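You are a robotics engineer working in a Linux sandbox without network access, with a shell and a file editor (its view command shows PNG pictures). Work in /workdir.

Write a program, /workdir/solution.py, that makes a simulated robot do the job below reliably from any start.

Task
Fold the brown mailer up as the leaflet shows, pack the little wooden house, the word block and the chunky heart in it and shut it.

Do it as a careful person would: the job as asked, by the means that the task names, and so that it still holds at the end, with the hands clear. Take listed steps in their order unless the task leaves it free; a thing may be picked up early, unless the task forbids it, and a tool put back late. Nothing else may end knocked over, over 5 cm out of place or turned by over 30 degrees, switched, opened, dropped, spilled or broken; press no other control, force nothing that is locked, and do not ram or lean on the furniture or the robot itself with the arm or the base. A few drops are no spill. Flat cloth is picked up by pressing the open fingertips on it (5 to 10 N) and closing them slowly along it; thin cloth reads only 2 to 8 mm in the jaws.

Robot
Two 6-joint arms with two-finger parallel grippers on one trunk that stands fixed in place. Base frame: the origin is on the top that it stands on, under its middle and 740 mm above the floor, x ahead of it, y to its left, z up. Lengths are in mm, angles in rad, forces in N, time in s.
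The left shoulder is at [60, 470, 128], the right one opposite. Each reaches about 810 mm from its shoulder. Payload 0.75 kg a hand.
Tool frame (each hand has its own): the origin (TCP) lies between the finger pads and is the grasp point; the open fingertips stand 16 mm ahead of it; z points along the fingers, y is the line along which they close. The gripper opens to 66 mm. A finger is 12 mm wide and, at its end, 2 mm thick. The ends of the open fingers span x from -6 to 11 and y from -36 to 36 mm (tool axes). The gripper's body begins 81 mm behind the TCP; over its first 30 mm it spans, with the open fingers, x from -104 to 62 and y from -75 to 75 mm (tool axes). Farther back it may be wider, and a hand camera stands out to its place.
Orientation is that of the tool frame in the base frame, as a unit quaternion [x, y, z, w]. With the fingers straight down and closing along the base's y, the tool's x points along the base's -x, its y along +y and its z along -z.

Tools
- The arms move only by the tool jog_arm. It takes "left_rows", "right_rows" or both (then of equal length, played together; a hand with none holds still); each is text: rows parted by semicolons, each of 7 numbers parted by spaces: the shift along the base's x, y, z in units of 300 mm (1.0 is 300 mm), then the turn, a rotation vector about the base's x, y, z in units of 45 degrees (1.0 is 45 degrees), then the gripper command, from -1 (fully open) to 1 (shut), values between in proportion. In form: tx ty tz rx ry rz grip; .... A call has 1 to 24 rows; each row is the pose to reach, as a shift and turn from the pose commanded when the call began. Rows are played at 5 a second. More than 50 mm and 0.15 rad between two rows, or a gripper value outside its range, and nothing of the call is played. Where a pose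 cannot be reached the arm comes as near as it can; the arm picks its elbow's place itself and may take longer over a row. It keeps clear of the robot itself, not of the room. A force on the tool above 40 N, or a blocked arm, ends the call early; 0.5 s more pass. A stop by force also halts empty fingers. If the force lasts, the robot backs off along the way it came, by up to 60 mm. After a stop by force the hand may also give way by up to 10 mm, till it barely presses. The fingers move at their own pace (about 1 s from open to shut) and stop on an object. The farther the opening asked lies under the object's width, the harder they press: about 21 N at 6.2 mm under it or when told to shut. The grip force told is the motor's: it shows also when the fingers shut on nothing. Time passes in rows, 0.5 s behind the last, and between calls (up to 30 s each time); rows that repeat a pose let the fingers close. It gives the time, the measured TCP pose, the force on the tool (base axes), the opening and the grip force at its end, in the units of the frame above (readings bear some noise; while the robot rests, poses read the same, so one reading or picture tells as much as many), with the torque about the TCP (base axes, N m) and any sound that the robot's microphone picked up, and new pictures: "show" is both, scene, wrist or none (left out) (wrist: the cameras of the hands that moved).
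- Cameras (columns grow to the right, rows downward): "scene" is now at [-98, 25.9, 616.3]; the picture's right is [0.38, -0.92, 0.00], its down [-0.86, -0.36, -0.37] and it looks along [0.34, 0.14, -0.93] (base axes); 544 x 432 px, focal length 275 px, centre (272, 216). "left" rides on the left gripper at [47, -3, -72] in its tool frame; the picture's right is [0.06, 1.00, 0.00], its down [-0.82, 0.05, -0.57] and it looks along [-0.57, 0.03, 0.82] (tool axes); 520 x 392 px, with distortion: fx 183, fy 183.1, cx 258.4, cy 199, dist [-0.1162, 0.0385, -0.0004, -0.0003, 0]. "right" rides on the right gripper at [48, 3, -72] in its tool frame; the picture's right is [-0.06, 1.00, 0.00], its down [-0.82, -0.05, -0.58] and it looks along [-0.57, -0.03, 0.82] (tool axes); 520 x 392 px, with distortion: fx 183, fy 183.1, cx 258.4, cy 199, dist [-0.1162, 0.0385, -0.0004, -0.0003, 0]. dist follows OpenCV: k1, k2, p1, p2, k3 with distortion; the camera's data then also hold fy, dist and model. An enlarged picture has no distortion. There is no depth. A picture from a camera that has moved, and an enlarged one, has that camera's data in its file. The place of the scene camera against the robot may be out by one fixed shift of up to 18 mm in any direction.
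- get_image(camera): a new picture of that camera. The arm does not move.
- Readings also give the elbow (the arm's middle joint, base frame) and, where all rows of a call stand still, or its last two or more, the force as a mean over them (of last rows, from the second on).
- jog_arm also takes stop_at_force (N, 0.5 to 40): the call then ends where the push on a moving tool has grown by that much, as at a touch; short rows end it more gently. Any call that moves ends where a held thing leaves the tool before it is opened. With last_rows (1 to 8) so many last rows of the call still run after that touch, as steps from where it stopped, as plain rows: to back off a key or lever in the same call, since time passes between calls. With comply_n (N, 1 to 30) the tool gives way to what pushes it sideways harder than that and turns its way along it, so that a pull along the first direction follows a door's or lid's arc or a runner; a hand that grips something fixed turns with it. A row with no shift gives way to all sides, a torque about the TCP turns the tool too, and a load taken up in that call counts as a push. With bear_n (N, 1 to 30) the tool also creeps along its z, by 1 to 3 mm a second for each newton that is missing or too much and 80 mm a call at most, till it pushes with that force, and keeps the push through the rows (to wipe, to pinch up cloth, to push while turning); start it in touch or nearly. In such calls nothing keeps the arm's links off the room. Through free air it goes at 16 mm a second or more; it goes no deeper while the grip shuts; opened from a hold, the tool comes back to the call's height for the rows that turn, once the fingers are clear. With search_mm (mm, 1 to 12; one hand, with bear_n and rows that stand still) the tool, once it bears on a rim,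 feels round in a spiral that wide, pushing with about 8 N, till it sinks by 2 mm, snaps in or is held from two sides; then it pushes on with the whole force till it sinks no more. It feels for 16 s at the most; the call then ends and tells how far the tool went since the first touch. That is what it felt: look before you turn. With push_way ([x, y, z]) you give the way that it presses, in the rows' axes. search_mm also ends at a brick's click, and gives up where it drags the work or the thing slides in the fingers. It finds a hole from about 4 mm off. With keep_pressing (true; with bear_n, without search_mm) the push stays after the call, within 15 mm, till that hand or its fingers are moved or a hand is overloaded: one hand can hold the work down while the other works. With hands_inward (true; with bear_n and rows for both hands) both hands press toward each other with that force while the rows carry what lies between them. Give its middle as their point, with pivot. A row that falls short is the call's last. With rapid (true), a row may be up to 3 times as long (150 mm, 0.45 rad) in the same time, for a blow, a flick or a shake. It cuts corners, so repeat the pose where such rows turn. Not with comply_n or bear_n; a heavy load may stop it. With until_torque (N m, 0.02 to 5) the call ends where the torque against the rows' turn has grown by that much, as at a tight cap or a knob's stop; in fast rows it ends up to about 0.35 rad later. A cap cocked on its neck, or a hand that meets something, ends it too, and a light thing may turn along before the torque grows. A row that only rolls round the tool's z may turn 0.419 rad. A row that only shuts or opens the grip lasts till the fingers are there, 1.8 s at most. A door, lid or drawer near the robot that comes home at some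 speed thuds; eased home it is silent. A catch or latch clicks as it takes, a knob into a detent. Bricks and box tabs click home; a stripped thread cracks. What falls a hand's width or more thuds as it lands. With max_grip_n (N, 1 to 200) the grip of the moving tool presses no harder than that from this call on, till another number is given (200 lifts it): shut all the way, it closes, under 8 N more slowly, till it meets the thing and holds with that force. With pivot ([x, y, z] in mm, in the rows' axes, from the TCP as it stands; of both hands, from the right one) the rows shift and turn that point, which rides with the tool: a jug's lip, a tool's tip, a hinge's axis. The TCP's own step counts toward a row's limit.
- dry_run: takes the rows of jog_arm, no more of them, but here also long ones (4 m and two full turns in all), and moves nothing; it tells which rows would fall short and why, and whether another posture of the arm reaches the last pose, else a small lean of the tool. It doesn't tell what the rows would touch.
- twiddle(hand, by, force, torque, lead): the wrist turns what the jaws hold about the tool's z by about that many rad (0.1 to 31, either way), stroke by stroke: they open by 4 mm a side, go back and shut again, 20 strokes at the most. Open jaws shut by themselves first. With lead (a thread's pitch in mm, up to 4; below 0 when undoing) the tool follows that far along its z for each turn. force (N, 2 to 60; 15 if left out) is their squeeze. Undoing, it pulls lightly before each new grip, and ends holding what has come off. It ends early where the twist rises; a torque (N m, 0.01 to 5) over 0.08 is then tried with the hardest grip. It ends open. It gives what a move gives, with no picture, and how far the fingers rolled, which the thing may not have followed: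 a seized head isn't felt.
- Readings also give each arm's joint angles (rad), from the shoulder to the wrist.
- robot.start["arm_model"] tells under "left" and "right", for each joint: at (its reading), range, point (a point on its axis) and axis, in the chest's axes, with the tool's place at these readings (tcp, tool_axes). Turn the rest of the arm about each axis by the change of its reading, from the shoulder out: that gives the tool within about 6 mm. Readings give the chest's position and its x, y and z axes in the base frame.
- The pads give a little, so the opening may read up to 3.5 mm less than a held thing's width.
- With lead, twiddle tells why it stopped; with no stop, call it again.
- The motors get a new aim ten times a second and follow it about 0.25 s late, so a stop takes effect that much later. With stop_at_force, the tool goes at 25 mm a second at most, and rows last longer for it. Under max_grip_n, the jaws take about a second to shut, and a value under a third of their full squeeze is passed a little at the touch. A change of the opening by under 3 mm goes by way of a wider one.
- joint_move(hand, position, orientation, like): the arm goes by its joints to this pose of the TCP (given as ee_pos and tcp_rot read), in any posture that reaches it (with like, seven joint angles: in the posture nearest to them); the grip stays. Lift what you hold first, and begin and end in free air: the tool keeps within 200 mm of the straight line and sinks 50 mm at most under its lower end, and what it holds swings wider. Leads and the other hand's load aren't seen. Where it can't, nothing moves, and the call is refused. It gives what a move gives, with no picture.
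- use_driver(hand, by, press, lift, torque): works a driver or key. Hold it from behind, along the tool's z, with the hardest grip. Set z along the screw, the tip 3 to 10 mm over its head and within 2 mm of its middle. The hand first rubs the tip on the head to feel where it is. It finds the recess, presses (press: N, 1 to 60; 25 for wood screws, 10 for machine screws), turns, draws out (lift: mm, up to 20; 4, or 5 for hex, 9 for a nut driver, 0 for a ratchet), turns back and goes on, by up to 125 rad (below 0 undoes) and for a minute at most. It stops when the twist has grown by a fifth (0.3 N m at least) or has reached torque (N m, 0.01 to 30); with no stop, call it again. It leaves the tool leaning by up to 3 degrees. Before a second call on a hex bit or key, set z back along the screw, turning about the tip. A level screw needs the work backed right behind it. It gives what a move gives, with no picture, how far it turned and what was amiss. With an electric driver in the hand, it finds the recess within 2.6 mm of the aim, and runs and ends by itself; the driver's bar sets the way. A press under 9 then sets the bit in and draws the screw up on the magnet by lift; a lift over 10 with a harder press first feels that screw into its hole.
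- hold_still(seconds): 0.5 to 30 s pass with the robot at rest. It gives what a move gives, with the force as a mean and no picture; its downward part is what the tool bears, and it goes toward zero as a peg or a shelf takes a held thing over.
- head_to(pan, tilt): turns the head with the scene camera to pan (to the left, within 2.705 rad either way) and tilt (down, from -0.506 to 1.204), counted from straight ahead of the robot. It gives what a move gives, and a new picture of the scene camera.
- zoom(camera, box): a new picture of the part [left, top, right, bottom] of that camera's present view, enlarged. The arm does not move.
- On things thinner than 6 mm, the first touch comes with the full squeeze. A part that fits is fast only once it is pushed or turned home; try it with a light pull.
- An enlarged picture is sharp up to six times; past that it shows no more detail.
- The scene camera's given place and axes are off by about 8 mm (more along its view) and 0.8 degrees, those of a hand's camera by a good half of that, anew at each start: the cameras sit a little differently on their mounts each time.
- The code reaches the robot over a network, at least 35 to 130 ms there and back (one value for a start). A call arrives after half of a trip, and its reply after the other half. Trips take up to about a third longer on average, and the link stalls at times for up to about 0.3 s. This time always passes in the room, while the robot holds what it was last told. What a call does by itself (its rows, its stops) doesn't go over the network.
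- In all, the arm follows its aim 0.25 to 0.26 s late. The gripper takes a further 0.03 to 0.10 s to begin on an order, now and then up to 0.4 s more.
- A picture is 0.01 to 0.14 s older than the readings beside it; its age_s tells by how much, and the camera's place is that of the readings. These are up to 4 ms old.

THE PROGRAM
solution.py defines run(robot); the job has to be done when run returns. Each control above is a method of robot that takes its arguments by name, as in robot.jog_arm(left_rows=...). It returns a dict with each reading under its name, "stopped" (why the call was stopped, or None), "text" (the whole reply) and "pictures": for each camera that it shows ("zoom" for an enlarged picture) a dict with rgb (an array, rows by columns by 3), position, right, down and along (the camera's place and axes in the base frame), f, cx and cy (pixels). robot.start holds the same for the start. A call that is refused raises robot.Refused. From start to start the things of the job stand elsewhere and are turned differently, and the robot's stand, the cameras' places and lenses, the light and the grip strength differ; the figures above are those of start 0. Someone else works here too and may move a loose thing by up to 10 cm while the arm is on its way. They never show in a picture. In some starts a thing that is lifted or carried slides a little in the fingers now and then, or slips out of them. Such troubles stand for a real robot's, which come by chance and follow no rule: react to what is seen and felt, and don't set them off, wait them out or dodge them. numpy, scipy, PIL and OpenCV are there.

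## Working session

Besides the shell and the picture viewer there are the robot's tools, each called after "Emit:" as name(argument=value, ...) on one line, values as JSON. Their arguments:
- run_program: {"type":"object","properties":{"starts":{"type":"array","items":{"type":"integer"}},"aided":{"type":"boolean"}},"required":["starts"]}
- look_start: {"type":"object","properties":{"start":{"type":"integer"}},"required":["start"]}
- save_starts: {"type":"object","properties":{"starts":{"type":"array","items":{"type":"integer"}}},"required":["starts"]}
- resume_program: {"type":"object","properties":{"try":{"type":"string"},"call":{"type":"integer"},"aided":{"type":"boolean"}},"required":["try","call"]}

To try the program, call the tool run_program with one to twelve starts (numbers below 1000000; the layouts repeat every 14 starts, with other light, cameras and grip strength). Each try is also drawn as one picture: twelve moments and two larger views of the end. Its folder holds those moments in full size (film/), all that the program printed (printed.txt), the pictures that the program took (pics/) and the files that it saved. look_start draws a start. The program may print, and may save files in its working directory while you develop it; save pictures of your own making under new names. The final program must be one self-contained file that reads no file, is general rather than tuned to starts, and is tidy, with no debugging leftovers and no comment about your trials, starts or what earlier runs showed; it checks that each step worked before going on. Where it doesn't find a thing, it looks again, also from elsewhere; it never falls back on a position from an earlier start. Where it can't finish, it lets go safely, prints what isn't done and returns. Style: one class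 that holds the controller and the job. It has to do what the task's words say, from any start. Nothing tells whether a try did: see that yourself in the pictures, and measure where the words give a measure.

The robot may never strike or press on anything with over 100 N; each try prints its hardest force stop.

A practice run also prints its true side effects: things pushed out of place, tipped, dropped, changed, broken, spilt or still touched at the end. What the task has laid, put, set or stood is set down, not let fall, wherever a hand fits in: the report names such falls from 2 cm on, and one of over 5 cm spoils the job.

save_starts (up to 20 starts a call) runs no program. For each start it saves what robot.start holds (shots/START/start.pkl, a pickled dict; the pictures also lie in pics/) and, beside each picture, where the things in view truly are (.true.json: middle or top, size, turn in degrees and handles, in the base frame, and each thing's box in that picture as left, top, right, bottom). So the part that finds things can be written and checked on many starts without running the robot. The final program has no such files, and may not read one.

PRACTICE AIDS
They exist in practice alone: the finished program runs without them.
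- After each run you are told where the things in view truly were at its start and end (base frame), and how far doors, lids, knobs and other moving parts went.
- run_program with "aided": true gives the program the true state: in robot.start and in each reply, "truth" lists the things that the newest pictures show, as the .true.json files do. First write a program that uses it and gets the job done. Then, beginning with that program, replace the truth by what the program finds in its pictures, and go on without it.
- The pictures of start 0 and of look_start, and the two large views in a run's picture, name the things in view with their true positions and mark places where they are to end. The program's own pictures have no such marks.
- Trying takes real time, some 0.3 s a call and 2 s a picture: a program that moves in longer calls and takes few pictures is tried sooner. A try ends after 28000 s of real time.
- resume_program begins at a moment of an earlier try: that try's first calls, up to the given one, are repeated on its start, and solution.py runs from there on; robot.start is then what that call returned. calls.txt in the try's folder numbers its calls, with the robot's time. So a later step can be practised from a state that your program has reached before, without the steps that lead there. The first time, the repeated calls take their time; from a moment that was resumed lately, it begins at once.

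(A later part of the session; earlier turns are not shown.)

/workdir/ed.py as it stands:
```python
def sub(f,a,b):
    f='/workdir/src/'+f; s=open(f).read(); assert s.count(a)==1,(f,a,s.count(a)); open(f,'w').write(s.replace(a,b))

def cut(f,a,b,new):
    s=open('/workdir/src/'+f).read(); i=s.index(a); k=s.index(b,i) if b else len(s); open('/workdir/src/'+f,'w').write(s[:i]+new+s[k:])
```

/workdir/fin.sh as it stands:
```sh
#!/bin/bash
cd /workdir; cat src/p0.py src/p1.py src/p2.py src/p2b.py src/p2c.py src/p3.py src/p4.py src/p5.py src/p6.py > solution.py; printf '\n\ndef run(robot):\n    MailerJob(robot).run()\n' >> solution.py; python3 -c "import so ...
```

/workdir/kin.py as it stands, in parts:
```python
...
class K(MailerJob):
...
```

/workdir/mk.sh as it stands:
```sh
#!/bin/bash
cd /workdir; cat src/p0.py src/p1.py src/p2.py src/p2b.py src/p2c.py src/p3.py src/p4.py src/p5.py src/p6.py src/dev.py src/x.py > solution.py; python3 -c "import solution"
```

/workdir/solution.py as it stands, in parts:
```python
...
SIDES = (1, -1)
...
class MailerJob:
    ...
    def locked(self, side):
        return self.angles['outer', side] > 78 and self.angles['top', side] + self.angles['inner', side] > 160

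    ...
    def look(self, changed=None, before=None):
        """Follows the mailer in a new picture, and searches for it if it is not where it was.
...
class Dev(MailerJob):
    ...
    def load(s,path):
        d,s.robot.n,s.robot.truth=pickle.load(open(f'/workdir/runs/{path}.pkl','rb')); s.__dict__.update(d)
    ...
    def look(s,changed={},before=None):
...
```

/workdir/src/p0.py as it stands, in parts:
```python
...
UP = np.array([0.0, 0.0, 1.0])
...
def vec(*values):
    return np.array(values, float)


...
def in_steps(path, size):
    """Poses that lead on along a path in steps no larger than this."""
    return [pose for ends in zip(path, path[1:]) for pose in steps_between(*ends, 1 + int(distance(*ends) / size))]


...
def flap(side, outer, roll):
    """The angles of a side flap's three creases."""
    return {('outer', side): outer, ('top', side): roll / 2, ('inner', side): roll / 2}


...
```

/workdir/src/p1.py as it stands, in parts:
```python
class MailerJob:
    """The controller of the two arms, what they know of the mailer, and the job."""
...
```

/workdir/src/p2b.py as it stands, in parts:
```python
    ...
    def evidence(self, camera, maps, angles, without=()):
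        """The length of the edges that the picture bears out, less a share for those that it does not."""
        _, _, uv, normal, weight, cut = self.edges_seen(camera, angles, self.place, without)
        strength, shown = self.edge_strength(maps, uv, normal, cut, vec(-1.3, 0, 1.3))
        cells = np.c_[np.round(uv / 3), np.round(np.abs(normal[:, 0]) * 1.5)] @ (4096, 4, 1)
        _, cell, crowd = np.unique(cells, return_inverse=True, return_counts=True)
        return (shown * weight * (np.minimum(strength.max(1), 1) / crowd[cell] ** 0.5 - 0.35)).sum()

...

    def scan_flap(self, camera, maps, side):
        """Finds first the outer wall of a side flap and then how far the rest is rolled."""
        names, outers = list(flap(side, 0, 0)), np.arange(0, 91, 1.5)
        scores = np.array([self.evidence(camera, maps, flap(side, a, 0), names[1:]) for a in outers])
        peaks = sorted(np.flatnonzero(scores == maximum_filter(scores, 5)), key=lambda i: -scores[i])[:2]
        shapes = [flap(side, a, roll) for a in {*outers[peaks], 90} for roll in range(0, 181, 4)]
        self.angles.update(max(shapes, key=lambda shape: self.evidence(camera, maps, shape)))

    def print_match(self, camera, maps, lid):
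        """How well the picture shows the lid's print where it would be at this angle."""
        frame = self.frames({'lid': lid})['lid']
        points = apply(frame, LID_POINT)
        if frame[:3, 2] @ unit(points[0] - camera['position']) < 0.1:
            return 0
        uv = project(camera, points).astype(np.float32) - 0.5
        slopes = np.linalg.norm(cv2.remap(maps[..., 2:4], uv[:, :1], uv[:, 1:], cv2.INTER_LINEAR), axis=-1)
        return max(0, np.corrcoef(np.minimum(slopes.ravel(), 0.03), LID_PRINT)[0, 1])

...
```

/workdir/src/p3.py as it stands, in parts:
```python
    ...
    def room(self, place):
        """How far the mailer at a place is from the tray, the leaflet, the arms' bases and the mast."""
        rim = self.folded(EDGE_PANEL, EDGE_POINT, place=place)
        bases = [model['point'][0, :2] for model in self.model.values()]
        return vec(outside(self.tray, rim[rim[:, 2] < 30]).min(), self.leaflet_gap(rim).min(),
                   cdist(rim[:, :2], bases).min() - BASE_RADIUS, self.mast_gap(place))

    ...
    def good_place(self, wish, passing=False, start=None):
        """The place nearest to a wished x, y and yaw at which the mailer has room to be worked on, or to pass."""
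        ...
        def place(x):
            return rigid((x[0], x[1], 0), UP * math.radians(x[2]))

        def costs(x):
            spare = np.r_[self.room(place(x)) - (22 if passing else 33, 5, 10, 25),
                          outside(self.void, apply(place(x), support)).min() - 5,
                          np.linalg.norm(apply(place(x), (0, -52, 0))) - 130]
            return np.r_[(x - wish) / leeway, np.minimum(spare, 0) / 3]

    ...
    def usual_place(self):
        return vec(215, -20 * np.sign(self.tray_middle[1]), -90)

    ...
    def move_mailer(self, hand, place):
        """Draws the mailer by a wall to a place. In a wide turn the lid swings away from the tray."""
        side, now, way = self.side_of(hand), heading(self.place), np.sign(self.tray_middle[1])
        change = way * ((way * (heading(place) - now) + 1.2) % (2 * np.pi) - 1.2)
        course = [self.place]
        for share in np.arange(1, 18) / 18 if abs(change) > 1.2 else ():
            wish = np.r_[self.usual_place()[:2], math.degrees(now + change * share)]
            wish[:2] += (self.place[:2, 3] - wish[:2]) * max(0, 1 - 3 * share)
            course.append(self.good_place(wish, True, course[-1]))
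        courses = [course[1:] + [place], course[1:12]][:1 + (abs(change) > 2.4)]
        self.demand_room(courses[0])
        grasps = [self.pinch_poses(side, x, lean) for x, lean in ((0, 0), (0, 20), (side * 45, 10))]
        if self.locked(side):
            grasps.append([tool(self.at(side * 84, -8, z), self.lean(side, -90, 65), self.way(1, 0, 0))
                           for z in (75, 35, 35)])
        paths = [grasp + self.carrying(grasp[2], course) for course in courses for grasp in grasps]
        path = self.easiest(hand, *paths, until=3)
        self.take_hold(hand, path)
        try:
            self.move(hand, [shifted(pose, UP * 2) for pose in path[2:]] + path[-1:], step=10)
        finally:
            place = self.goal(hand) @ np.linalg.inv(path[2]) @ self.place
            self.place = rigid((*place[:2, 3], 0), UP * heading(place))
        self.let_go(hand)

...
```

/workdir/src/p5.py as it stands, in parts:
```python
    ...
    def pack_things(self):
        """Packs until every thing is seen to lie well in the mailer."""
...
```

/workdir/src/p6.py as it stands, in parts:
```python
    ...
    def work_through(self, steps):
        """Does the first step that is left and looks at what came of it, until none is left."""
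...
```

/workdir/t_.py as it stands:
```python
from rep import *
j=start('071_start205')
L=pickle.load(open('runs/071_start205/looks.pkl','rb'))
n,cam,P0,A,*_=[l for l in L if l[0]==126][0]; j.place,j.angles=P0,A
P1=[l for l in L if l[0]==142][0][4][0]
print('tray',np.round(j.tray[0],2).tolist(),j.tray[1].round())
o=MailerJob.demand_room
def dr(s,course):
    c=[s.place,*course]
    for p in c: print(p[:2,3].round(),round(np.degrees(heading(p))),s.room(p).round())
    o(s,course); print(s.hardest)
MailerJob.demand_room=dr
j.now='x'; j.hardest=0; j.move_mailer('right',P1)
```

```bash
cd /workdir; cat > e_.py <<'EOF'
from ed import sub,cut
cut('p2b.py','    def scan_flap(','    def print_match(','''    def scan_flap(self, camera, maps, side):
        """Finds the shape of a side flap, which has either sprung back or is held up by its inner wall."""
        outer, roll = self.angles['outer', side], self.angles['top', side] + self.angles['inner', side]
        choices = [*itertools.product(range(0, 67, 2), range(0, 137, 4)),
                   *itertools.product(range(69, 91, 3), range(100, 181, 4))]

        def score(choice):
            return self.evidence(camera, maps, flap(side, *choice)) - 0.05 * math.dist(choice, (outer, roll))

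        self.angles.update(flap(side, *max(choices, key=score)))

''')
EOF
python3 e_.py; grep -n maximum_filter src/*.py; ./mk.sh; (time python3 rep.py 071_start207) > o0.txt 2>&1 & (python3 t_.py > o1.txt 2>&1; cat o1.txt); cat kin.py; cat trk.py; wait; cat o0.txt
```

```text
src/p0.py:16:from scipy.ndimage import gaussian_filter, map_coordinates, maximum_filter
tray [[-0.12, -0.99], [0.99, -0.12], [0.12, 0.99], [-0.99, 0.12]] [-213.  228.  370.   37.]
[336. -11.] 129 [  7. 119. 169. 295.]
[316. -13.] 137 [ 27. 102. 154. 256.]
[296. -14.] 144 [ 51.  88. 143. 217.]
[276. -16.] 152 [ 78.  79. 136. 179.]
[255. -17.] 160 [106.  73. 126. 141.]
[235. -19.] 167 [127.  70. 114. 103.]
[215. -20.] 175 [140.  69. 105.  67.]
[215. -20.] -177 [123.  78. 112.  51.]
[215. -20.] -169 [107.  77. 127.  38.]
[215. -20.] -162 [ 93.  73. 146.  32.]
[215. -20.] -154 [ 82.  73. 154.  34.]
[215. -20.] -146 [ 72.  76. 168.  44.]
[215. -20.] -138 [ 58.  73. 174.  59.]
[215. -20.] -131 [ 42.  73. 163.  77.]
[215. -20.] -123 [ 25.  75. 158.  96.]
[235. -25.] -115 [ 22.  92. 163. 132.]
[258. -31.] -107 [ 21. 115. 165. 167.]
[214. -45.] -100 [ 22.  89. 134. 130.]
[213. -56.] -92 [ 33.  97. 125. 126.]
0
"""Offline reach / clearance tester: runs the whole job without the robot. kin.py LAYOUT..."""
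import pickle, json, sys, numpy as np, solution as S
from solution import *
class R:
    start=pickle.load(open('/workdir/shots/2/start.pkl','rb'))
    class Refused(Exception): pass
EDGE={0:322,1:374,2:372,3:274,4:369,5:382,6:326,7:277,8:277,9:378,10:-78,11:336,12:278,13:282}
class K(MailerJob):
    loud=False
    def __init__(s,lay=2):
        s.q=None; super().__init__(R); s.q=1
        d=json.load(open(f'/workdir/shots/{lay}/pics/000_scene.true.json')); d=d if isinstance(d,list) else d['things']; T={t['name']:t for t in d}
        m=T['brown mailer']; s.place=rigid((*m['centre'][:2],0),UP*np.radians(m['yaw']))
        s.things={k:rigid((*T[k]['centre'][:2],21),UP*np.radians(T[k]['yaw']+(0 if k[0]=='l' else 90))) for k in THINGS}
        s.tray_middle=s.things['little wooden house'][:3,3].copy(); a=unit(s.things['word block'][:2,3]-s.things['chunky heart'][:2,3]); b=a[::-1]*(1,-1)
        s.tray=convex([s.tray_middle[:2]+a*130*i+b*75*k for i in SIDES for k in SIDES]); e=EDGE[lay]
        s.void=convex([(e,-2000),(e,2000),(np.sign(e)*2000,0)]); s.leaflet=np.linalg.inv(s.place@rigid((0,280,0))); s.told=set()
        for h in HANDS: s.park(h)
    def joints(s,h): return s.wanted[h] if s.q else super().joints(h)
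    def check_stop(s,h): pass
    def play(s,aims,**k):
        s.reply={**s.reply,"stopped":None}
        for h,p in aims.items(): s.aim[h]=p[-1][:6]; s.opening[h]=p[-1][6]
    def swing_to(s,h,q): s.aim[h]=s.wanted[h]=q; s.check(h)
    def send(s,h,q): pass
    def check(s,h):
        l=s.model[h]['range']; q=s.wanted[h]
        if s.robot and np.minimum(q-l[:,0],l[:,1]-q).min()<0.05: print(f' !limit {h[0]}',np.degrees(q).round().astype(int).tolist(),end='')
    def move(s,h,*a,**k): super().move(h,*a,**k); s.check(h)
    def dwell(s,*a): s.locking and s.latched.add(s.locking)
    def force(s,h): return np.zeros(3)
    def look(s,*a):
        pass
    def width(s,h): return 60 if s.angles[FRONT_WALL]<13 else getattr(s,"w",0)
    def hand_shot(s,h): pass
    def corrected(s,c): pass
    def find_things(s): return dict(s.things)
    def locate(s,c,n,*a,held=False): return (0,np.eye(4)) if held else (1,s.things[n])
    def pack(s,n,p,slot): s.w=2*THINGS[n]['outline'][:,0].max(); super().pack(n,p,slot); s.things[n]=s.place@rigid((*slot,19))
    def rehearse(s,*a): s.count=getattr(s,'count',0)+1; return super().rehearse(*a)
    def arrange(s,*a):
        s.count=0; r=super().arrange(*a)
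        if s.count>3: print(f' ({s.count}x {a[0].__name__})',end='')
        return r
    def easiest(s,hand,*paths,**k):
        if s.robot is None: return super().easiest(hand,*paths,**k)
        try: p=super().easiest(hand,*paths,**k)
        except Failed:
            if s.now not in s.told: s.told.add(s.now); print(' UNREACH',hand[0],*[f"{min(9,s.posture(hand,[x@turn(UP,h) for x in p])[0]):.1f}/{s.clearance(hand,[x@turn(UP,h) for x in p],k.get('angles'),k.get('beside')):.0f}" for p in paths[:8] for h in (0,np.pi)[:1+k.get('either_finger',1)]],end='')
            raise
        a,b=s.posture(hand,p)[0],s.clearance(hand,p[:k.get('until')],k.get('angles'),k.get('beside'))
        if a>0.95 or b<5.5 or s.loud: print(f' [{s.now} {hand[0]} {a:.1f}/{b:.0f}{s.what(hand,p,k) if b<8 else ""}]',end='')
        return p
    def what(s,hand,p,k):
        A=k.get('angles'); best=(99,)
        P=[(i,x) for i,e in enumerate(zip(p,p[1:])) for x in steps_between(*e,1+int(distance(*e)/12))]+[(0,p[0])] if not isinstance(A,list) else list(enumerate(p))
        for i,x in P:
            o=np.vstack([apply(y,HAND_RIM) for y in k.get('beside') or [s.goal(s.other(hand))]])
            pts=np.vstack([s.folded(CARD_PANEL,CARD_POINT,A[i] if isinstance(A,list) else A),o]); d=np.abs(apply(np.linalg.inv(x),pts)[:,None]-HAND_BOXES.mean(2))-np.diff(HAND_BOXES)[...,0]/2
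            d=np.linalg.norm(np.maximum(d,0),axis=2)+np.minimum(d.max(2),0); a,b=np.unravel_index(d.argmin(),d.shape)
            if d.min()<best[0]: best=(d.min(),i,b,S.short(list(PANELS)[CARD_PANEL[a]]) if a<len(CARD_PANEL) else 'hand')
        return f' p{best[1]}b{best[2]}{best[3]}' if best[0]<14 else ' room'
    def route(s,hand,near):
        q=super().route(hand,near); st=s.forward(hand,near)[0]; P=steps_between(st,s.forward(hand,q)[0],10)+[s.forward(hand,x)[0] for x in np.linspace(q,s.relay(hand,q),40)]
        g=(s.gaps(hand,P,opening=s.opening[hand])+[max(0,20-0.5*np.linalg.norm(p[:3,3]-st[:3,3])) for p in P]).min()
        if g<6: print(f' <route {s.now} {hand[0]} {g:.0f}>',end='')
        return q
    def attempt(s,step,*a):
        s.now=step.__name__+':'+a[0][0]
        try: step(*a)
        except Failed as e:
            print(' FAILED',s.now,end='')
            for h in HANDS: s.park(h)
        if step.__name__[:4]=='bend':
            for k in SIDES: s.angles['ear',k,FRONT if step.__name__[5]=='f' else BACK]=-13
        if step.__name__ in('move_mailer','drag_blank'): print(f' {s.now[0]}{s.now[-1]}->({s.place[0,3]:.0f},{s.place[1,3]:.0f},{np.degrees(heading(s.place)):.0f})',end='')
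if __name__=='__main__':
    for lay in map(int,sys.argv[1:]):
        j=K(lay); print(lay,':',end='')
        try: j.work_through(j.box_steps); j.pack_things(); j.work_through(j.lid_steps)
        except Failed as e: print(' GAVE UP',e,end='')
        print(flush=True)
"""trk.py RUN_START[:n,n]... : offline tracker test on logged looks"""
import os,pickle,sys,time
from solution import *
class R:
    start=pickle.load(open('/workdir/shots/2/start.pkl','rb'))
class T(MailerJob):
    def scene_shot(s,*a): return s.cam
    def corrected(s,c): return c
for arg in sys.argv[1:]:
    run,_,ns=arg.partition(':'); ns=[int(n) for n in ns.split(',') if n]
    for n,cam,P,A,guess,before,changed in pickle.load(open(f'runs/{run}/log.pkl','rb')):
        if ns and n not in ns or os.environ.get('LID') and 'lid' not in changed: continue
        j=T(R); j.cam=cam; j.place,j.angles=guess[0],dict(guess[1]); t=time.time(); j.latched={s for s in SIDES if j.locked(s) and A.get(('top',s),90)>76}
        if isinstance(changed,list): changed={k:(28 if k==FW and guess[1][k]==15 else 125 if k=='tuck' else 112) for k in changed if k[0]!='ear'}
        try: sh=j.look(changed,before)
        except Failed: sh=-1
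        e=between(P,j.place)
        bad=fmt({k:j.angles[k]-v for k,v in A.items() if short(k)[0] not in 'ti' or k=='tuck'},6)
        if bad or sh<0.75 or np.abs(e[:2]).max()>2 or ns or os.environ.get('LID'): print(run[-2:],n,f"lid={j.angles['lid']:.0f}/{A.get('lid')} tuck={j.angles['tuck']:.0f}/{A.get('tuck')} w={j.angles['wing',1]:.0f},{j.angles['wing',-1]:.0f}",f'{sh:.2f} {time.time()-t:.0f}s',e[:2].round(),round(np.degrees(e[5])),bad,'|',fmt({k:v for k,v in A.items() if abs(j.angles[k]-v)>6 and (short(k)[0] not in 'ti' or k=='tuck')},-1),flush=True)
 (4x bend_front)-> drag_blank right dr->(269,-117,65)
   079 0.98 [ 261. -116.] 65   -> bend_front right
   109 0.91 [ 258. -114.] 64 FW=83 e+f=-13 e-f=-14  -> move_mailer right mr->(215,-20,-173)
   124 0.75 [197. -16.] -173 FW=87 lid=4  -> move_mailer right mr->(223,-74,-94)
   138 0.97 [210. -80.] -95 FW=86 tuck=-1 w+=1 w-=-0  -> raise_back right
   180 0.89 [207. -74.] -96 BW=54 e+b=8 e-b=5 tuck=2  -> bend_back right
   205 0.89 [206. -72.] -96 BW=87 e+b=-13 e-b=-13  -> fold_back_ear left [fold_back_ear:l l 0.6/4 p10b1e-f]
   240 0.87 [204. -74.] -96 e-b=86  -> fold_back_ear right [fold_back_ear:r r 0.6/4 p10b1e+f]
   273 0.87 [200. -68.] -98 e+b=87  -> move_mailer left ml->(223,-73,-94)
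   286 0.90 [211. -79.] -94 FW=86  -> fold_front_ear left
   309 0.86 [212. -78.] -94 e-f=83  -> fold_front_ear right
   332 0.84 [214. -78.] -95 e+f=87  -> raise_side left
   362 0.84 [214. -79.] -95 i-=15 o-=52 t-=24  -> move_mailer left ml->(215,-20,-90)
   373 0.87 [199. -17.] -90 FW=86  -> lock_side left
   412 0.89 [198. -19.] -91 BW=90 i-=89 o-=89 t-=90  -> raise_side right
   426 0.89 [198. -15.] -91 e-b=90 e-f=90 o+=-0  -> raise_side right
   454 0.81 [205. -16.] -93 FW=89 i+=32 o+=39 t+=32  -> lock_side right
   474 0.77 [208. -11.] -93 e+b=112 e+f=113 i+=50 o+=-0 t+=89  -> raise_side right
   502 0.80 [211. -11.] -93 o+=1 t+=102  -> raise_side right
   527 0.76 [212. -10.] -94 e+b=108 e+f=110 o+=1 t+=56  -> raise_side right
   553 0.81 [215.  -9.] -95 e+b=98 e+f=97 i+=33 o+=8 t+=77  END raise_side did not succeed

real	2m45.471s
user	2m51.569s
sys	0m0.560s
```

```bash
cd /workdir; cat > e_.py <<'EOF'
from ed import sub,cut
sub('p3.py','''            wish = np.r_[self.usual_place()[:2], math.degrees(now + change * share)]
            wish[:2] += (self.place[:2, 3] - wish[:2]) * max(0, 1 - 3 * share)
            course.append(self.good_place(wish, True, course[-1]))
''','''            stops = np.array([self.place[:2, 3], self.usual_place()[:2], place[:2, 3]])
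            wish = [np.interp(share, (0, 0.33, 0.5, 0.8), values) for values in stops[[0, 1, 1, 2]].T]
            course.append(self.good_place(vec(*wish, math.degrees(now + change * share)), True, course[-1]))
''')
sub('p3.py','(22 if passing else 33, 5, 10, 25)','(40, 5, 10, 25)')
EOF
python3 e_.py; ./mk.sh; cat > t_c.py <<'EOF'
from kin import *
o=MailerJob.demand_room
def dr(s,course):
    o(s,course)
    if s.robot and len(course)>3:
        c=[s.place,*course]; r=np.array([s.room(p) for p in c[:1]+in_steps(c,12)])
        print(' {',r[0].round().astype(int).tolist(),'tray later',r[len(r)//3:,0].min().round(),'min',r.min(0).round().astype(int).tolist(),'maxstep',max(np.linalg.norm(a[:2,3]-b[:2,3]) for a,b in zip(c,c[1:])).round(),'}',end='')
MailerJob.demand_room=dr
for lay in map(int,sys.argv[1:]):
    j=K(lay); print(lay,':',end='')
    try: j.work_through(j.box_steps); j.pack_things(); j.work_through(j.lid_steps)
    except Failed as e: print(' GAVE UP',e,end='')
    print(flush=True)
EOF
python3 t_c.py 0 1 2 3 4 5 6 > k1.txt 2>&1 & python3 t_c.py 7 8 9 10 11 12 13 > k2.txt 2>&1; wait; python3 t_.py | tail -12; cat k1.txt k2.txt
```

```text
[215. -20.] -169 [107.  77. 127.  38.]
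[215. -20.] -162 [ 93.  73. 146.  32.]
[215. -27.] -154 [ 88.  69. 148.  36.]
[214. -33.] -146 [ 80.  69. 156.  51.]
[214. -40.] -138 [ 68.  63. 154.  73.]
[214. -47.] -131 [ 54.  58. 136.  97.]
[216. -54.] -123 [ 40.  59. 125. 121.]
[213. -64.] -115 [ 40.  58. 119. 131.]
[213. -65.] -107 [ 40.  66. 118. 134.]
[213. -63.] -100 [ 40.  79. 117. 132.]
[213. -56.] -92 [ 33.  97. 125. 126.]
0
0 : (4x bend_front) dr->(251,-43,81) { [69, 106, 150, 273] tray later 42.0 min [42, 93, 105, 33] maxstep 7.0 } mr->(215,-20,-90) [fold_back_ear:l l 0.4/4 p10b1e-f] [fold_back_ear:r r 0.4/4 p10b1e+f]
1 : (4x bend_front) dr->(299,-113,86) <route bend_front:r r 5> { [162, 59, 130, 322] tray later 64.0 min [64, 23, 102, 32] maxstep 21.0 } mr->(215,-20,-90) [fold_back_ear:l l 0.4/4 p10b1e-f] [fold_back_ear:r r 0.4/4 p10b1e+f]
2 : (4x bend_front) dr->(295,-42,91) [bend_front:r l 0.4/5 p0b1hand] { [36, 80, 187, 312] tray later 39.0 min [36, 51, 105, 33] maxstep 17.0 } mr->(214,-40,-91) [fold_back_ear:l l 0.5/4 p10b1e-f] [fold_back_ear:r r 0.4/4 p10b1e+f]
3 : (4x bend_front) dr->(205,-125,101) { [106, 48, 81, 205] tray later 40.0 min [40, 48, 75, 30] maxstep 18.0 } mr->(199,-61,-89) [fold_back_ear:l l 0.5/4 p10b1e-f] [fold_back_ear:r r 0.5/4 p10b1e+f] mr->(199,-20,-90)
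4 : (4x bend_front) dr->(296,-47,83) <route bend_front:r r 6> { [85, 91, 172, 318] tray later 36.0 min [33, 60, 105, 33] maxstep 38.0 } mr->(213,-51,-89) [fold_back_ear:l l 0.5/4 p10b1e-f] [fold_back_ear:r r 0.4/4 p10b1e+f] mr->(215,-20,-90)
5 : (4x bend_front) dr->(335,-11,60) { [45, 123, 204, 320] tray later 40.0 min [40, 78, 105, 32] maxstep 20.0 } mr->(215,-20,-172) { [183, 97, 122, 41] tray later 40.0 min [40, 97, 122, 33] maxstep 0.0 } mr->(215,-20,-90) [fold_back_ear:l l 0.4/4 p10b1e-f] [fold_back_ear:r r 0.4/4 p10b1e+f]
6 : (4x bend_front) dr->(252,-33,95) [bend_front:r l 0.5/5 p0b1hand] { [60, 49, 174, 266] tray later 43.0 min [43, 36, 105, 33] maxstep 7.0 } mr->(215,-20,-90) [fold_back_ear:l l 0.4/4 p10b1e-f] [fold_back_ear:r r 0.4/4 p10b1e+f]
7 : (4x bend_front) dr->(209,-144,78) { [143, 82, 40, 250] tray later 40.0 min [40, 74, 40, 28] maxstep 21.0 } mr->(202,-37,-92) [fold_back_ear:l l 0.4/4 p10b1e-f] [fold_back_ear:r r 0.4/4 p10b1e+f] mr->(202,-20,-90)
8 : (4x bend_front) dr->(221,-74,67) { [42, 67, 114, 250] tray later 39.0 min [39, 62, 98, 30] maxstep 20.0 } mr->(210,-38,-170) { [128, 100, 108, 32] tray later 31.0 min [31, 100, 102, 31] maxstep 23.0 } mr->(202,-70,-91) [fold_back_ear:l l 0.5/4 p10b1e-f] [fold_back_ear:r r 0.5/4 p10b1e+f] mr->(202,-20,-90)
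9 : (4x bend_front) dr->(338,-36,124) { [5, 126, 153, 298] tray later 39.0 min [5, 55, 90, 33] maxstep 35.0 } mr->(210,-91,-94) [fold_back_ear:l l 0.6/4 p10b1e-f] [fold_back_ear:r r 0.7/4 p10b1e+f] mr->(215,-20,-90)
10 : (4x crease_front) dl->(131,155,-86) (6x raise_back) ml->(129,106,-86) (5x raise_back) (38x bend_back) ml->(128,101,-94) (10x bend_back) [bend_back:r r 0.7/4 p9b3w+] [bend_back:r l 1.0/3 p0b3w-] ml->(214,49,-87) [fold_back_ear:r r 0.5/4 p10b1e+f] [fold_back_ear:l l 0.4/4 p10b1e-f] ml->(215,20,-90)
11 : (4x bend_front) dr->(281,-116,66) { [79, 81, 100, 322] tray later 38.0 min [38, 39, 62, 41] maxstep 26.0 } mr->(224,-81,-95) [fold_back_ear:l l 0.6/4 p10b1e-f] [fold_back_ear:r r 0.6/4 p10b1e+f] mr->(215,-20,-90) [pack:c l 0.7/5 p10b0FW]
12 : (4x bend_front) dr->(215,-74,107) <route bend_front:r r 6> { [46, 53, 116, 205] tray later 39.0 min [39, 51, 83, 31] maxstep 15.0 } mr->(203,-72,-91) [fold_back_ear:l l 0.5/4 p10b1e-f] [fold_back_ear:r r 0.5/4 p10b1e+f] mr->(203,-20,-90)
13 : (4x bend_front) dr->(220,-62,108) <route bend_front:r r 6> (5x raise_back) { [-12, 79, 126, 209] tray later 39.0 min [-12, 46, 55, 33] maxstep 59.0 } mr->(205,-100,-104) (5x raise_back) ml->(200,-75,-109) (4x fold_back_ear) ml->(205,-100,-104) (4x fold_back_ear) [fold_back_ear:l l 0.9/4 p10b1e-f] ml->(200,-75,-109) [fold_back_ear:r r 0.7/4 p10b1e+f] ml->(207,-21,-90)
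```

```bash
cd /workdir; cat > e_.py <<'EOF'
from ed import sub,cut
sub('p3.py','(40, 5, 10, 25)','(38 if passing else 33, 5, 10, 25)')
EOF
python3 e_.py; ./mk.sh; cat > t_f.py <<'EOF'
import glob,pickle,sys,time
from solution import *
class R:
    start=pickle.load(open('/workdir/shots/2/start.pkl','rb'))
class T(MailerJob):
    def scene_shot(s,*a): return s.cam
    def corrected(s,c): return c
t0=time.time()
for f in sys.argv[1:]:
    out=[]
    for n,cam,P,A,guess,before,changed in pickle.load(open(f,'rb')):
        sides=[k[1] for k in (changed or {}) if k[0]=='outer']
        if not sides or time.time()-t0>170: continue
        s=sides[0]; j=T(R); j.cam=cam; j.place,j.angles=guess[0],dict(guess[1]); j.latched={k for k in SIDES if k!=s and j.locked(k)}
        try: sh=j.look(changed,before)
        except Failed: sh=-1
        g=lambda A:f"{A.get(('outer',s),-9):.0f}/{A.get(('top',s),-9)+A.get(('inner',s),-9):.0f}"
        out.append(f'{n}: {g(j.angles)} ({g(A)}) {sh:.2f}')
    print(f.split('/')[1],*out,sep='  ',flush=True)
EOF
ls runs/070*/log.pkl | wc -l; (python3 t_c.py 13 4 9 10 8 > k1.txt 2>&1) & python3 t_f.py runs/071_start205/looks.pkl runs/070*/log.pkl; wait; cat k1.txt
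```

```text
12
071_start205  374: -0/3 (94/4) 0.92  482: -0/3 (-0/3) 0.91  509: 52/40 (51/40) 0.91  564: 52/119 (52/118) 0.91  599: 12/116 (12/116) 0.91  625: 12/117 (12/116) 0.92  656: 12/117 (12/117) 0.93
070_start10  427: 38/63 (-9/40) 0.87  466: 89/179 (-9/-18) 0.94  496: 89/180 (90/86) 0.93  528: 52/39 (51/40) 0.91  563: 89/179 (90/179) 0.92  580: 89/180 (90/180) 0.90
070_start24  375: 52/40 (-9/-8) 0.91  425: 89/179 (-9/74) 0.91
070_start38
070_start52
070_start57
070_start61
070_start64
070_start65
070_start67
070_start78
070_start80
070_start82
13 : (4x bend_front) dr->(220,-62,108) <route bend_front:r r 6> (5x raise_back) { [-12, 79, 126, 209] tray later 32.0 min [-12, 46, 57, 32] maxstep 57.0 } mr->(205,-82,-105) [fold_back_ear:l l 0.7/4 p10b1e-f] [fold_back_ear:r r 0.8/4 p10b1e+f] ml->(207,-20,-90)
4 : (4x bend_front) dr->(296,-47,83) <route bend_front:r r 6> { [85, 91, 172, 318] tray later 30.0 min [30, 60, 105, 33] maxstep 40.0 } mr->(214,-40,-88) [fold_back_ear:l l 0.5/4 p10b1e-f] [fold_back_ear:r r 0.4/4 p10b1e+f]
9 : (4x bend_front) dr->(338,-36,124) { [5, 126, 153, 298] tray later 32.0 min [5, 59, 92, 33] maxstep 33.0 } mr->(211,-84,-93) [fold_back_ear:l l 0.6/4 p10b1e-f] [fold_back_ear:r r 0.6/4 p10b1e+f] mr->(215,-20,-90)
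10 : (4x crease_front) dl->(131,155,-86) (5x raise_back) ml->(163,12,-43) (4x raise_back) (9x bend_back) ml->(215,42,-88) [fold_back_ear:r r 0.5/4 p10b1e+f] [fold_back_ear:l l 0.4/4 p10b1e-f]
8 : (4x bend_front) dr->(221,-74,67) { [42, 67, 114, 250] tray later 33.0 min [33, 62, 99, 29] maxstep 19.0 } mr->(210,-36,-170) { [126, 99, 110, 32] tray later 30.0 min [30, 99, 104, 30] maxstep 22.0 } mr->(202,-63,-91) [fold_back_ear:l l 0.5/4 p10b1e-f] [fold_back_ear:r r 0.5/4 p10b1e+f] mr->(202,-20,-90)
```

```bash
cd /workdir; sed -i 's/- 0.05 \* math.dist/- 0.1 * math.dist/' src/p2b.py; grep -c maximum_filter src/*.py | grep -v ':0'; sed -i 's/gaussian_filter, map_coordinates, maximum_filter/gaussian_filter, map_coordinates/' src/p0.py; grep -n maximum_filter src/*.py; ./fin.sh; python3 -m pyflakes solution.py 2>&1 | head; cp solution.py final_072.py; cp -r src src_bak_072
```

```text
src/p0.py:1
2105 solution.py
python3.13: No module named pyflakes
```

Emit:
run_program(starts=[212,213,214,215,216,217,218,219,220,221,222,223], aided=false)

```text
start 212: the program ran to its end; ended at 1600 s after 759 calls; force stops 0; side effects: none; picture: runs/072_start212/film.png
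truly, at the start (base frame, mm): brown mailer middle [222.0, -42.0, 2.0], turned 91.0 degrees; little wooden house middle [217.0, 343.0, 13.0], turned -102.0 degrees; brown mailer inside top [218.0, -42.0, 3.0], turned 91.0 degrees; word block middle [209.0, 264.0, 13.0], turned 169.0 degrees; chunky heart middle [225.0, 424.0, 13.0], turned -178.0 degrees; brown mailer front wall middle [303.0, -41.0, 2.0], turned to 0.0 degrees (shut 90.0, open 0.0); brown mailer right front ear middle [300.0, 70.0, 2.0], turned to -0.0 degrees (shut 90.0, open 0.0); brown mailer right outer wall middle [221.0, 78.0, 2.0], turned to -0.0 degrees (shut 90.0, open 0.0); brown mailer right wall top middle [220.0, 110.0, 2.0], turned to 0.0 degrees (shut 90.0, open 0.0); brown mailer left front ear middle [303.0, -151.0, 2.0], turned to -0.0 degrees (shut 90.0, open 0.0); brown mailer back wall middle [141.0, -43.0, 2.0], turned to -0.0 degrees (shut 90.0, open 0.0); brown mailer right inner wall middle [220.0, 141.0, 2.0], turned to 0.0 degrees (shut 90.0, open 0.0); brown mailer right back ear middle [141.0, 68.0, 2.0], turned to 0.0 degrees (shut 90.0, open 0.0); brown mailer left outer wall middle [224.0, -161.0, 2.0], turned to -0.0 degrees (shut 90.0, open 0.0); brown mailer left wall top middle [224.0, -193.0, 2.0], turned to 0.0 degrees (shut 90.0, open 0.0); brown mailer left back ear middle [144.0, -153.0, 2.0], turned to 0.0 degrees (shut 90.0, open 0.0)
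truly, at the end (base frame, mm): brown mailer middle [206.0, -17.0, 2.0], turned -91.0 degrees; little wooden house middle [220.0, 32.0, 11.0], turned 91.0 degrees; brown mailer inside top [210.0, -17.0, 3.0], turned -91.0 degrees; word block middle [218.0, -71.0, 11.0], turned 0.0 degrees; chunky heart middle [205.0, -18.0, 11.0], turned 0.0 degrees; order tray middle [217.0, 343.0, 8.0], turned 174.0 degrees; brown mailer right wall top middle [205.0, -105.0, 58.0], turned to 93.3 degrees (shut 90.0, open 0.0); brown mailer right back ear middle [234.0, -105.0, 28.0], turned to 89.5 degrees (shut 90.0, open 0.0); brown mailer right outer wall middle [205.0, -108.0, 30.0], turned to 89.5 degrees (shut 90.0, open 0.0); brown mailer right inner wall middle [205.0, -101.0, 30.0], turned to 86.0 degrees (shut 90.0, open 0.0); brown mailer right lid wing middle [206.0, -95.0, 36.0], turned to 94.0 degrees (shut 90.0, open 0.0); brown mailer left wall top middle [208.0, 71.0, 58.0], turned to 94.8 degrees (shut 90.0, open 0.0); brown mailer left outer wall middle [208.0, 74.0, 30.0], turned to 89.5 degrees (shut 90.0, open 0.0); brown mailer left inner wall middle [208.0, 67.0, 30.0], turned to 84.6 degrees (shut 90.0, open 0.0); brown mailer left lid wing middle [208.0, 63.0, 36.0], turned to 89.9 degrees (shut 90.0, open 0.0); brown mailer lid middle [207.0, -17.0, 56.0], turned to 91.2 degrees (shut 90.0, open 0.0)
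truly, parts that move: brown mailer front wall turns from 90 (shut) to 0 (open) degrees: 0 at the start, 0 to 155.4 on the way, 89 at the end; brown mailer right front ear turns from 90 (shut) to 0 (open) degrees: -0 at the start, -60.4 to 143.2 on the way, 89.4 at the end; brown mailer right outer wall turns from 90 (shut) to 0 (open) degrees: -0 at the start, -0 to 90.5 on the way, 89.5 at the end; brown mailer right wall top turns from 90 (shut) to 0 (open) degrees: 0 at the start, 0 to 99.4 on the way, 93.3 at the end; brown mailer left front ear turns from 90 (shut) to 0 (open) degrees: -0 at the start, -60.4 to 143.9 on the way, 89.4 at the end; brown mailer back wall turns from 90 (shut) to 0 (open) degrees: -0 at the start, -0.1 to 147.9 on the way, 91.3 at the end; brown mailer right inner wall turns from 90 (shut) to 0 (open) degrees: 0 at the start, 0 to 108.2 on the way, 86 at the end; brown mailer right back ear turns from 90 (shut) to 0 (open) degrees: 0 at the start, -27.8 to 145.6 on the way, 89.5 at the end
pack broke off: the word block does not sit between the fingers
The mailer is folded, packed and shut.

start 213: the program ran to its end; ended at 1399 s after 640 calls; force stops 0; side effects: none; picture: runs/072_start213/film.png
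truly, at the start (base frame, mm): brown mailer middle [168.0, -125.0, 2.0], turned 101.0 degrees; little wooden house middle [112.0, 300.0, 13.0], turned 159.0 degrees; brown mailer inside top [164.0, -125.0, 3.0], turned 101.0 degrees; word block middle [35.0, 320.0, 13.0], turned 70.0 degrees; chunky heart middle [190.0, 280.0, 13.0], turned 83.0 degrees; brown mailer left inner wall middle [202.0, -304.0, 2.0], turned to 0.0 degrees (shut 90.0, open 0.0); brown mailer left wall top middle [196.0, -273.0, 2.0], turned to 0.0 degrees (shut 90.0, open 0.0); brown mailer left front ear middle [266.0, -218.0, 2.0], turned to -0.0 degrees (shut 90.0, open 0.0); order tray middle [112.0, 300.0, 8.0], turned 75.0 degrees; brown mailer left outer wall middle [190.0, -242.0, 2.0], turned to -0.0 degrees (shut 90.0, open 0.0); brown mailer left back ear middle [110.0, -248.0, 2.0], turned to 0.0 degrees (shut 90.0, open 0.0); brown mailer front wall middle [247.0, -110.0, 2.0], turned to 0.0 degrees (shut 90.0, open 0.0)
truly, at the end (base frame, mm): brown mailer middle [207.0, -19.0, 2.0], turned -94.0 degrees; little wooden house middle [225.0, 33.0, 11.0], turned 84.0 degrees; brown mailer inside top [211.0, -20.0, 3.0], turned -94.0 degrees; word block middle [216.0, -71.0, 11.0], turned -5.0 degrees; chunky heart middle [206.0, -18.0, 11.0], turned -4.0 degrees; order tray middle [112.0, 300.0, 8.0], turned 75.0 degrees; brown mailer right wall top middle [201.0, -107.0, 58.0], turned to 94.1 degrees (shut 90.0, open 0.0); brown mailer right back ear middle [230.0, -109.0, 28.0], turned to 89.5 degrees (shut 90.0, open 0.0); brown mailer right outer wall middle [201.0, -110.0, 30.0], turned to 89.5 degrees (shut 90.0, open 0.0); brown mailer right inner wall middle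 [201.0, -103.0, 30.0], turned to 85.2 degrees (shut 90.0, open 0.0); brown mailer right lid wing middle [202.0, -97.0, 36.0], turned to 96.1 degrees (shut 90.0, open 0.0); brown mailer right front ear middle [171.0, -105.0, 29.0], turned to 89.4 degrees (shut 90.0, open 0.0); brown mailer left wall top middle [214.0, 68.0, 58.0], turned to 94.8 degrees (shut 90.0, open 0.0); brown mailer left outer wall middle [214.0, 71.0, 30.0], turned to 89.5 degrees (shut 90.0, open 0.0); brown mailer left back ear middle [242.0, 66.0, 28.0], turned to 89.5 degrees (shut 90.0, open 0.0); brown mailer left inner wall middle [213.0, 64.0, 30.0], turned to 84.4 degrees (shut 90.0, open 0.0)
truly, parts that move: brown mailer left inner wall turns from 90 (shut) to 0 (open) degrees: 0 at the start, 0 to 106 on the way, 84.4 at the end; brown mailer left wall top turns from 90 (shut) to 0 (open) degrees: 0 at the start, 0 to 97.6 on the way, 94.8 at the end; brown mailer left front ear turns from 90 (shut) to 0 (open) degrees: -0 at the start, -18.7 to 144.1 on the way, 89.4 at the end; brown mailer left outer wall turns from 90 (shut) to 0 (open) degrees: -0 at the start, -0.2 to 90.5 on the way, 89.5 at the end; brown mailer left back ear turns from 90 (shut) to 0 (open) degrees: 0 at the start, -31 to 144 on the way, 89.5 at the end; brown mailer front wall turns from 90 (shut) to 0 (open) degrees: 0 at the start, 0 to 142.9 on the way, 89 at the end; brown mailer right inner wall turns from 90 (shut) to 0 (open) degrees: 0 at the start, 0 to 108.4 on the way, 85.2 at the end; brown mailer right wall top turns from 90 (shut) to 0 (open) degrees: 0 at the start, 0 to 98.2 on the way, 94.1 at the end
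The mailer is folded, packed and shut.

start 214: the program ran to its end; ended at 1534 s after 717 calls; force stops 0; side effects: none; picture: runs/072_start214/film.png
truly, at the start (base frame, mm): brown mailer middle [210.0, -47.0, 2.0], turned 83.0 degrees; little wooden house middle [73.0, 295.0, 13.0], turned -14.0 degrees; brown mailer inside top [206.0, -47.0, 3.0], turned 83.0 degrees; word block middle [153.0, 283.0, 13.0], turned -103.0 degrees; chunky heart middle [-7.0, 306.0, 13.0], turned -90.0 degrees; brown mailer left inner wall middle [189.0, -228.0, 2.0], turned to 0.0 degrees (shut 90.0, open 0.0); brown mailer left front ear middle [276.0, -166.0, 2.0], turned to -0.0 degrees (shut 90.0, open 0.0); brown mailer left wall top middle [192.0, -197.0, 2.0], turned to 0.0 degrees (shut 90.0, open 0.0); brown mailer left outer wall middle [196.0, -166.0, 2.0], turned to -0.0 degrees (shut 90.0, open 0.0); order tray middle [73.0, 295.0, 8.0], turned -98.0 degrees
truly, at the end (base frame, mm): brown mailer middle [222.0, -27.0, 2.0], turned -93.0 degrees; little wooden house middle [239.0, 24.0, 11.0], turned -93.0 degrees; brown mailer inside top [226.0, -27.0, 3.0], turned -93.0 degrees; word block middle [233.0, -78.0, 11.0], turned 177.0 degrees; chunky heart middle [223.0, -28.0, 11.0], turned 178.0 degrees; order tray middle [73.0, 295.0, 8.0], turned -98.0 degrees; brown mailer right wall top middle [218.0, -115.0, 58.0], turned to 93.7 degrees (shut 90.0, open 0.0); brown mailer right back ear middle [247.0, -116.0, 28.0], turned to 89.5 degrees (shut 90.0, open 0.0); brown mailer right outer wall middle [218.0, -118.0, 30.0], turned to 89.5 degrees (shut 90.0, open 0.0); brown mailer right inner wall middle [219.0, -111.0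, 30.0], turned to 85.6 degrees (shut 90.0, open 0.0); brown mailer right lid wing middle [220.0, -105.0, 36.0], turned to 94.3 degrees (shut 90.0, open 0.0); brown mailer left wall top middle [226.0, 60.0, 58.0], turned to 94.7 degrees (shut 90.0, open 0.0); brown mailer left outer wall middle [227.0, 64.0, 30.0], turned to 89.5 degrees (shut 90.0, open 0.0); brown mailer left inner wall middle [226.0, 57.0, 30.0], turned to 84.5 degrees (shut 90.0, open 0.0); brown mailer left lid wing middle [227.0, 52.0, 36.0], turned to 88.9 degrees (shut 90.0, open 0.0); brown mailer lid middle [223.0, -27.0, 56.0], turned to 91.2 degrees (shut 90.0, open 0.0)
truly, parts that move: brown mailer left inner wall turns from 90 (shut) to 0 (open) degrees: 0 at the start, 0 to 99.1 on the way, 84.5 at the end; brown mailer left front ear turns from 90 (shut) to 0 (open) degrees: -0 at the start, -54.5 to 146.1 on the way, 89.4 at the end; brown mailer left wall top turns from 90 (shut) to 0 (open) degrees: 0 at the start, 0 to 99.4 on the way, 94.7 at the end; brown mailer left outer wall turns from 90 (shut) to 0 (open) degrees: -0 at the start, -0.1 to 90.5 on the way, 89.5 at the end; brown mailer left back ear turns from 90 (shut) to 0 (open) degrees: 0 at the start, -29.8 to 145.1 on the way, 89.5 at the end; brown mailer front wall turns from 90 (shut) to 0 (open) degrees: 0 at the start, 0 to 153.6 on the way, 89 at the end; brown mailer left lid wing turns from 90 (shut) to 0 (open) degrees: 0 at the start, -0.9 to 150.4 on the way, 88.9 at the end; brown mailer back wall turns from 90 (shut) to 0 (open) degrees: -0 at the start, -0 to 148.7 on the way, 91.3 at the end
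pack broke off: the chunky heart has been moved
The mailer is folded, packed and shut.

start 215: the program ran to its end; ended at 1503 s after 726 calls; force stops 0; side effects: none; picture: runs/072_start215/film.png
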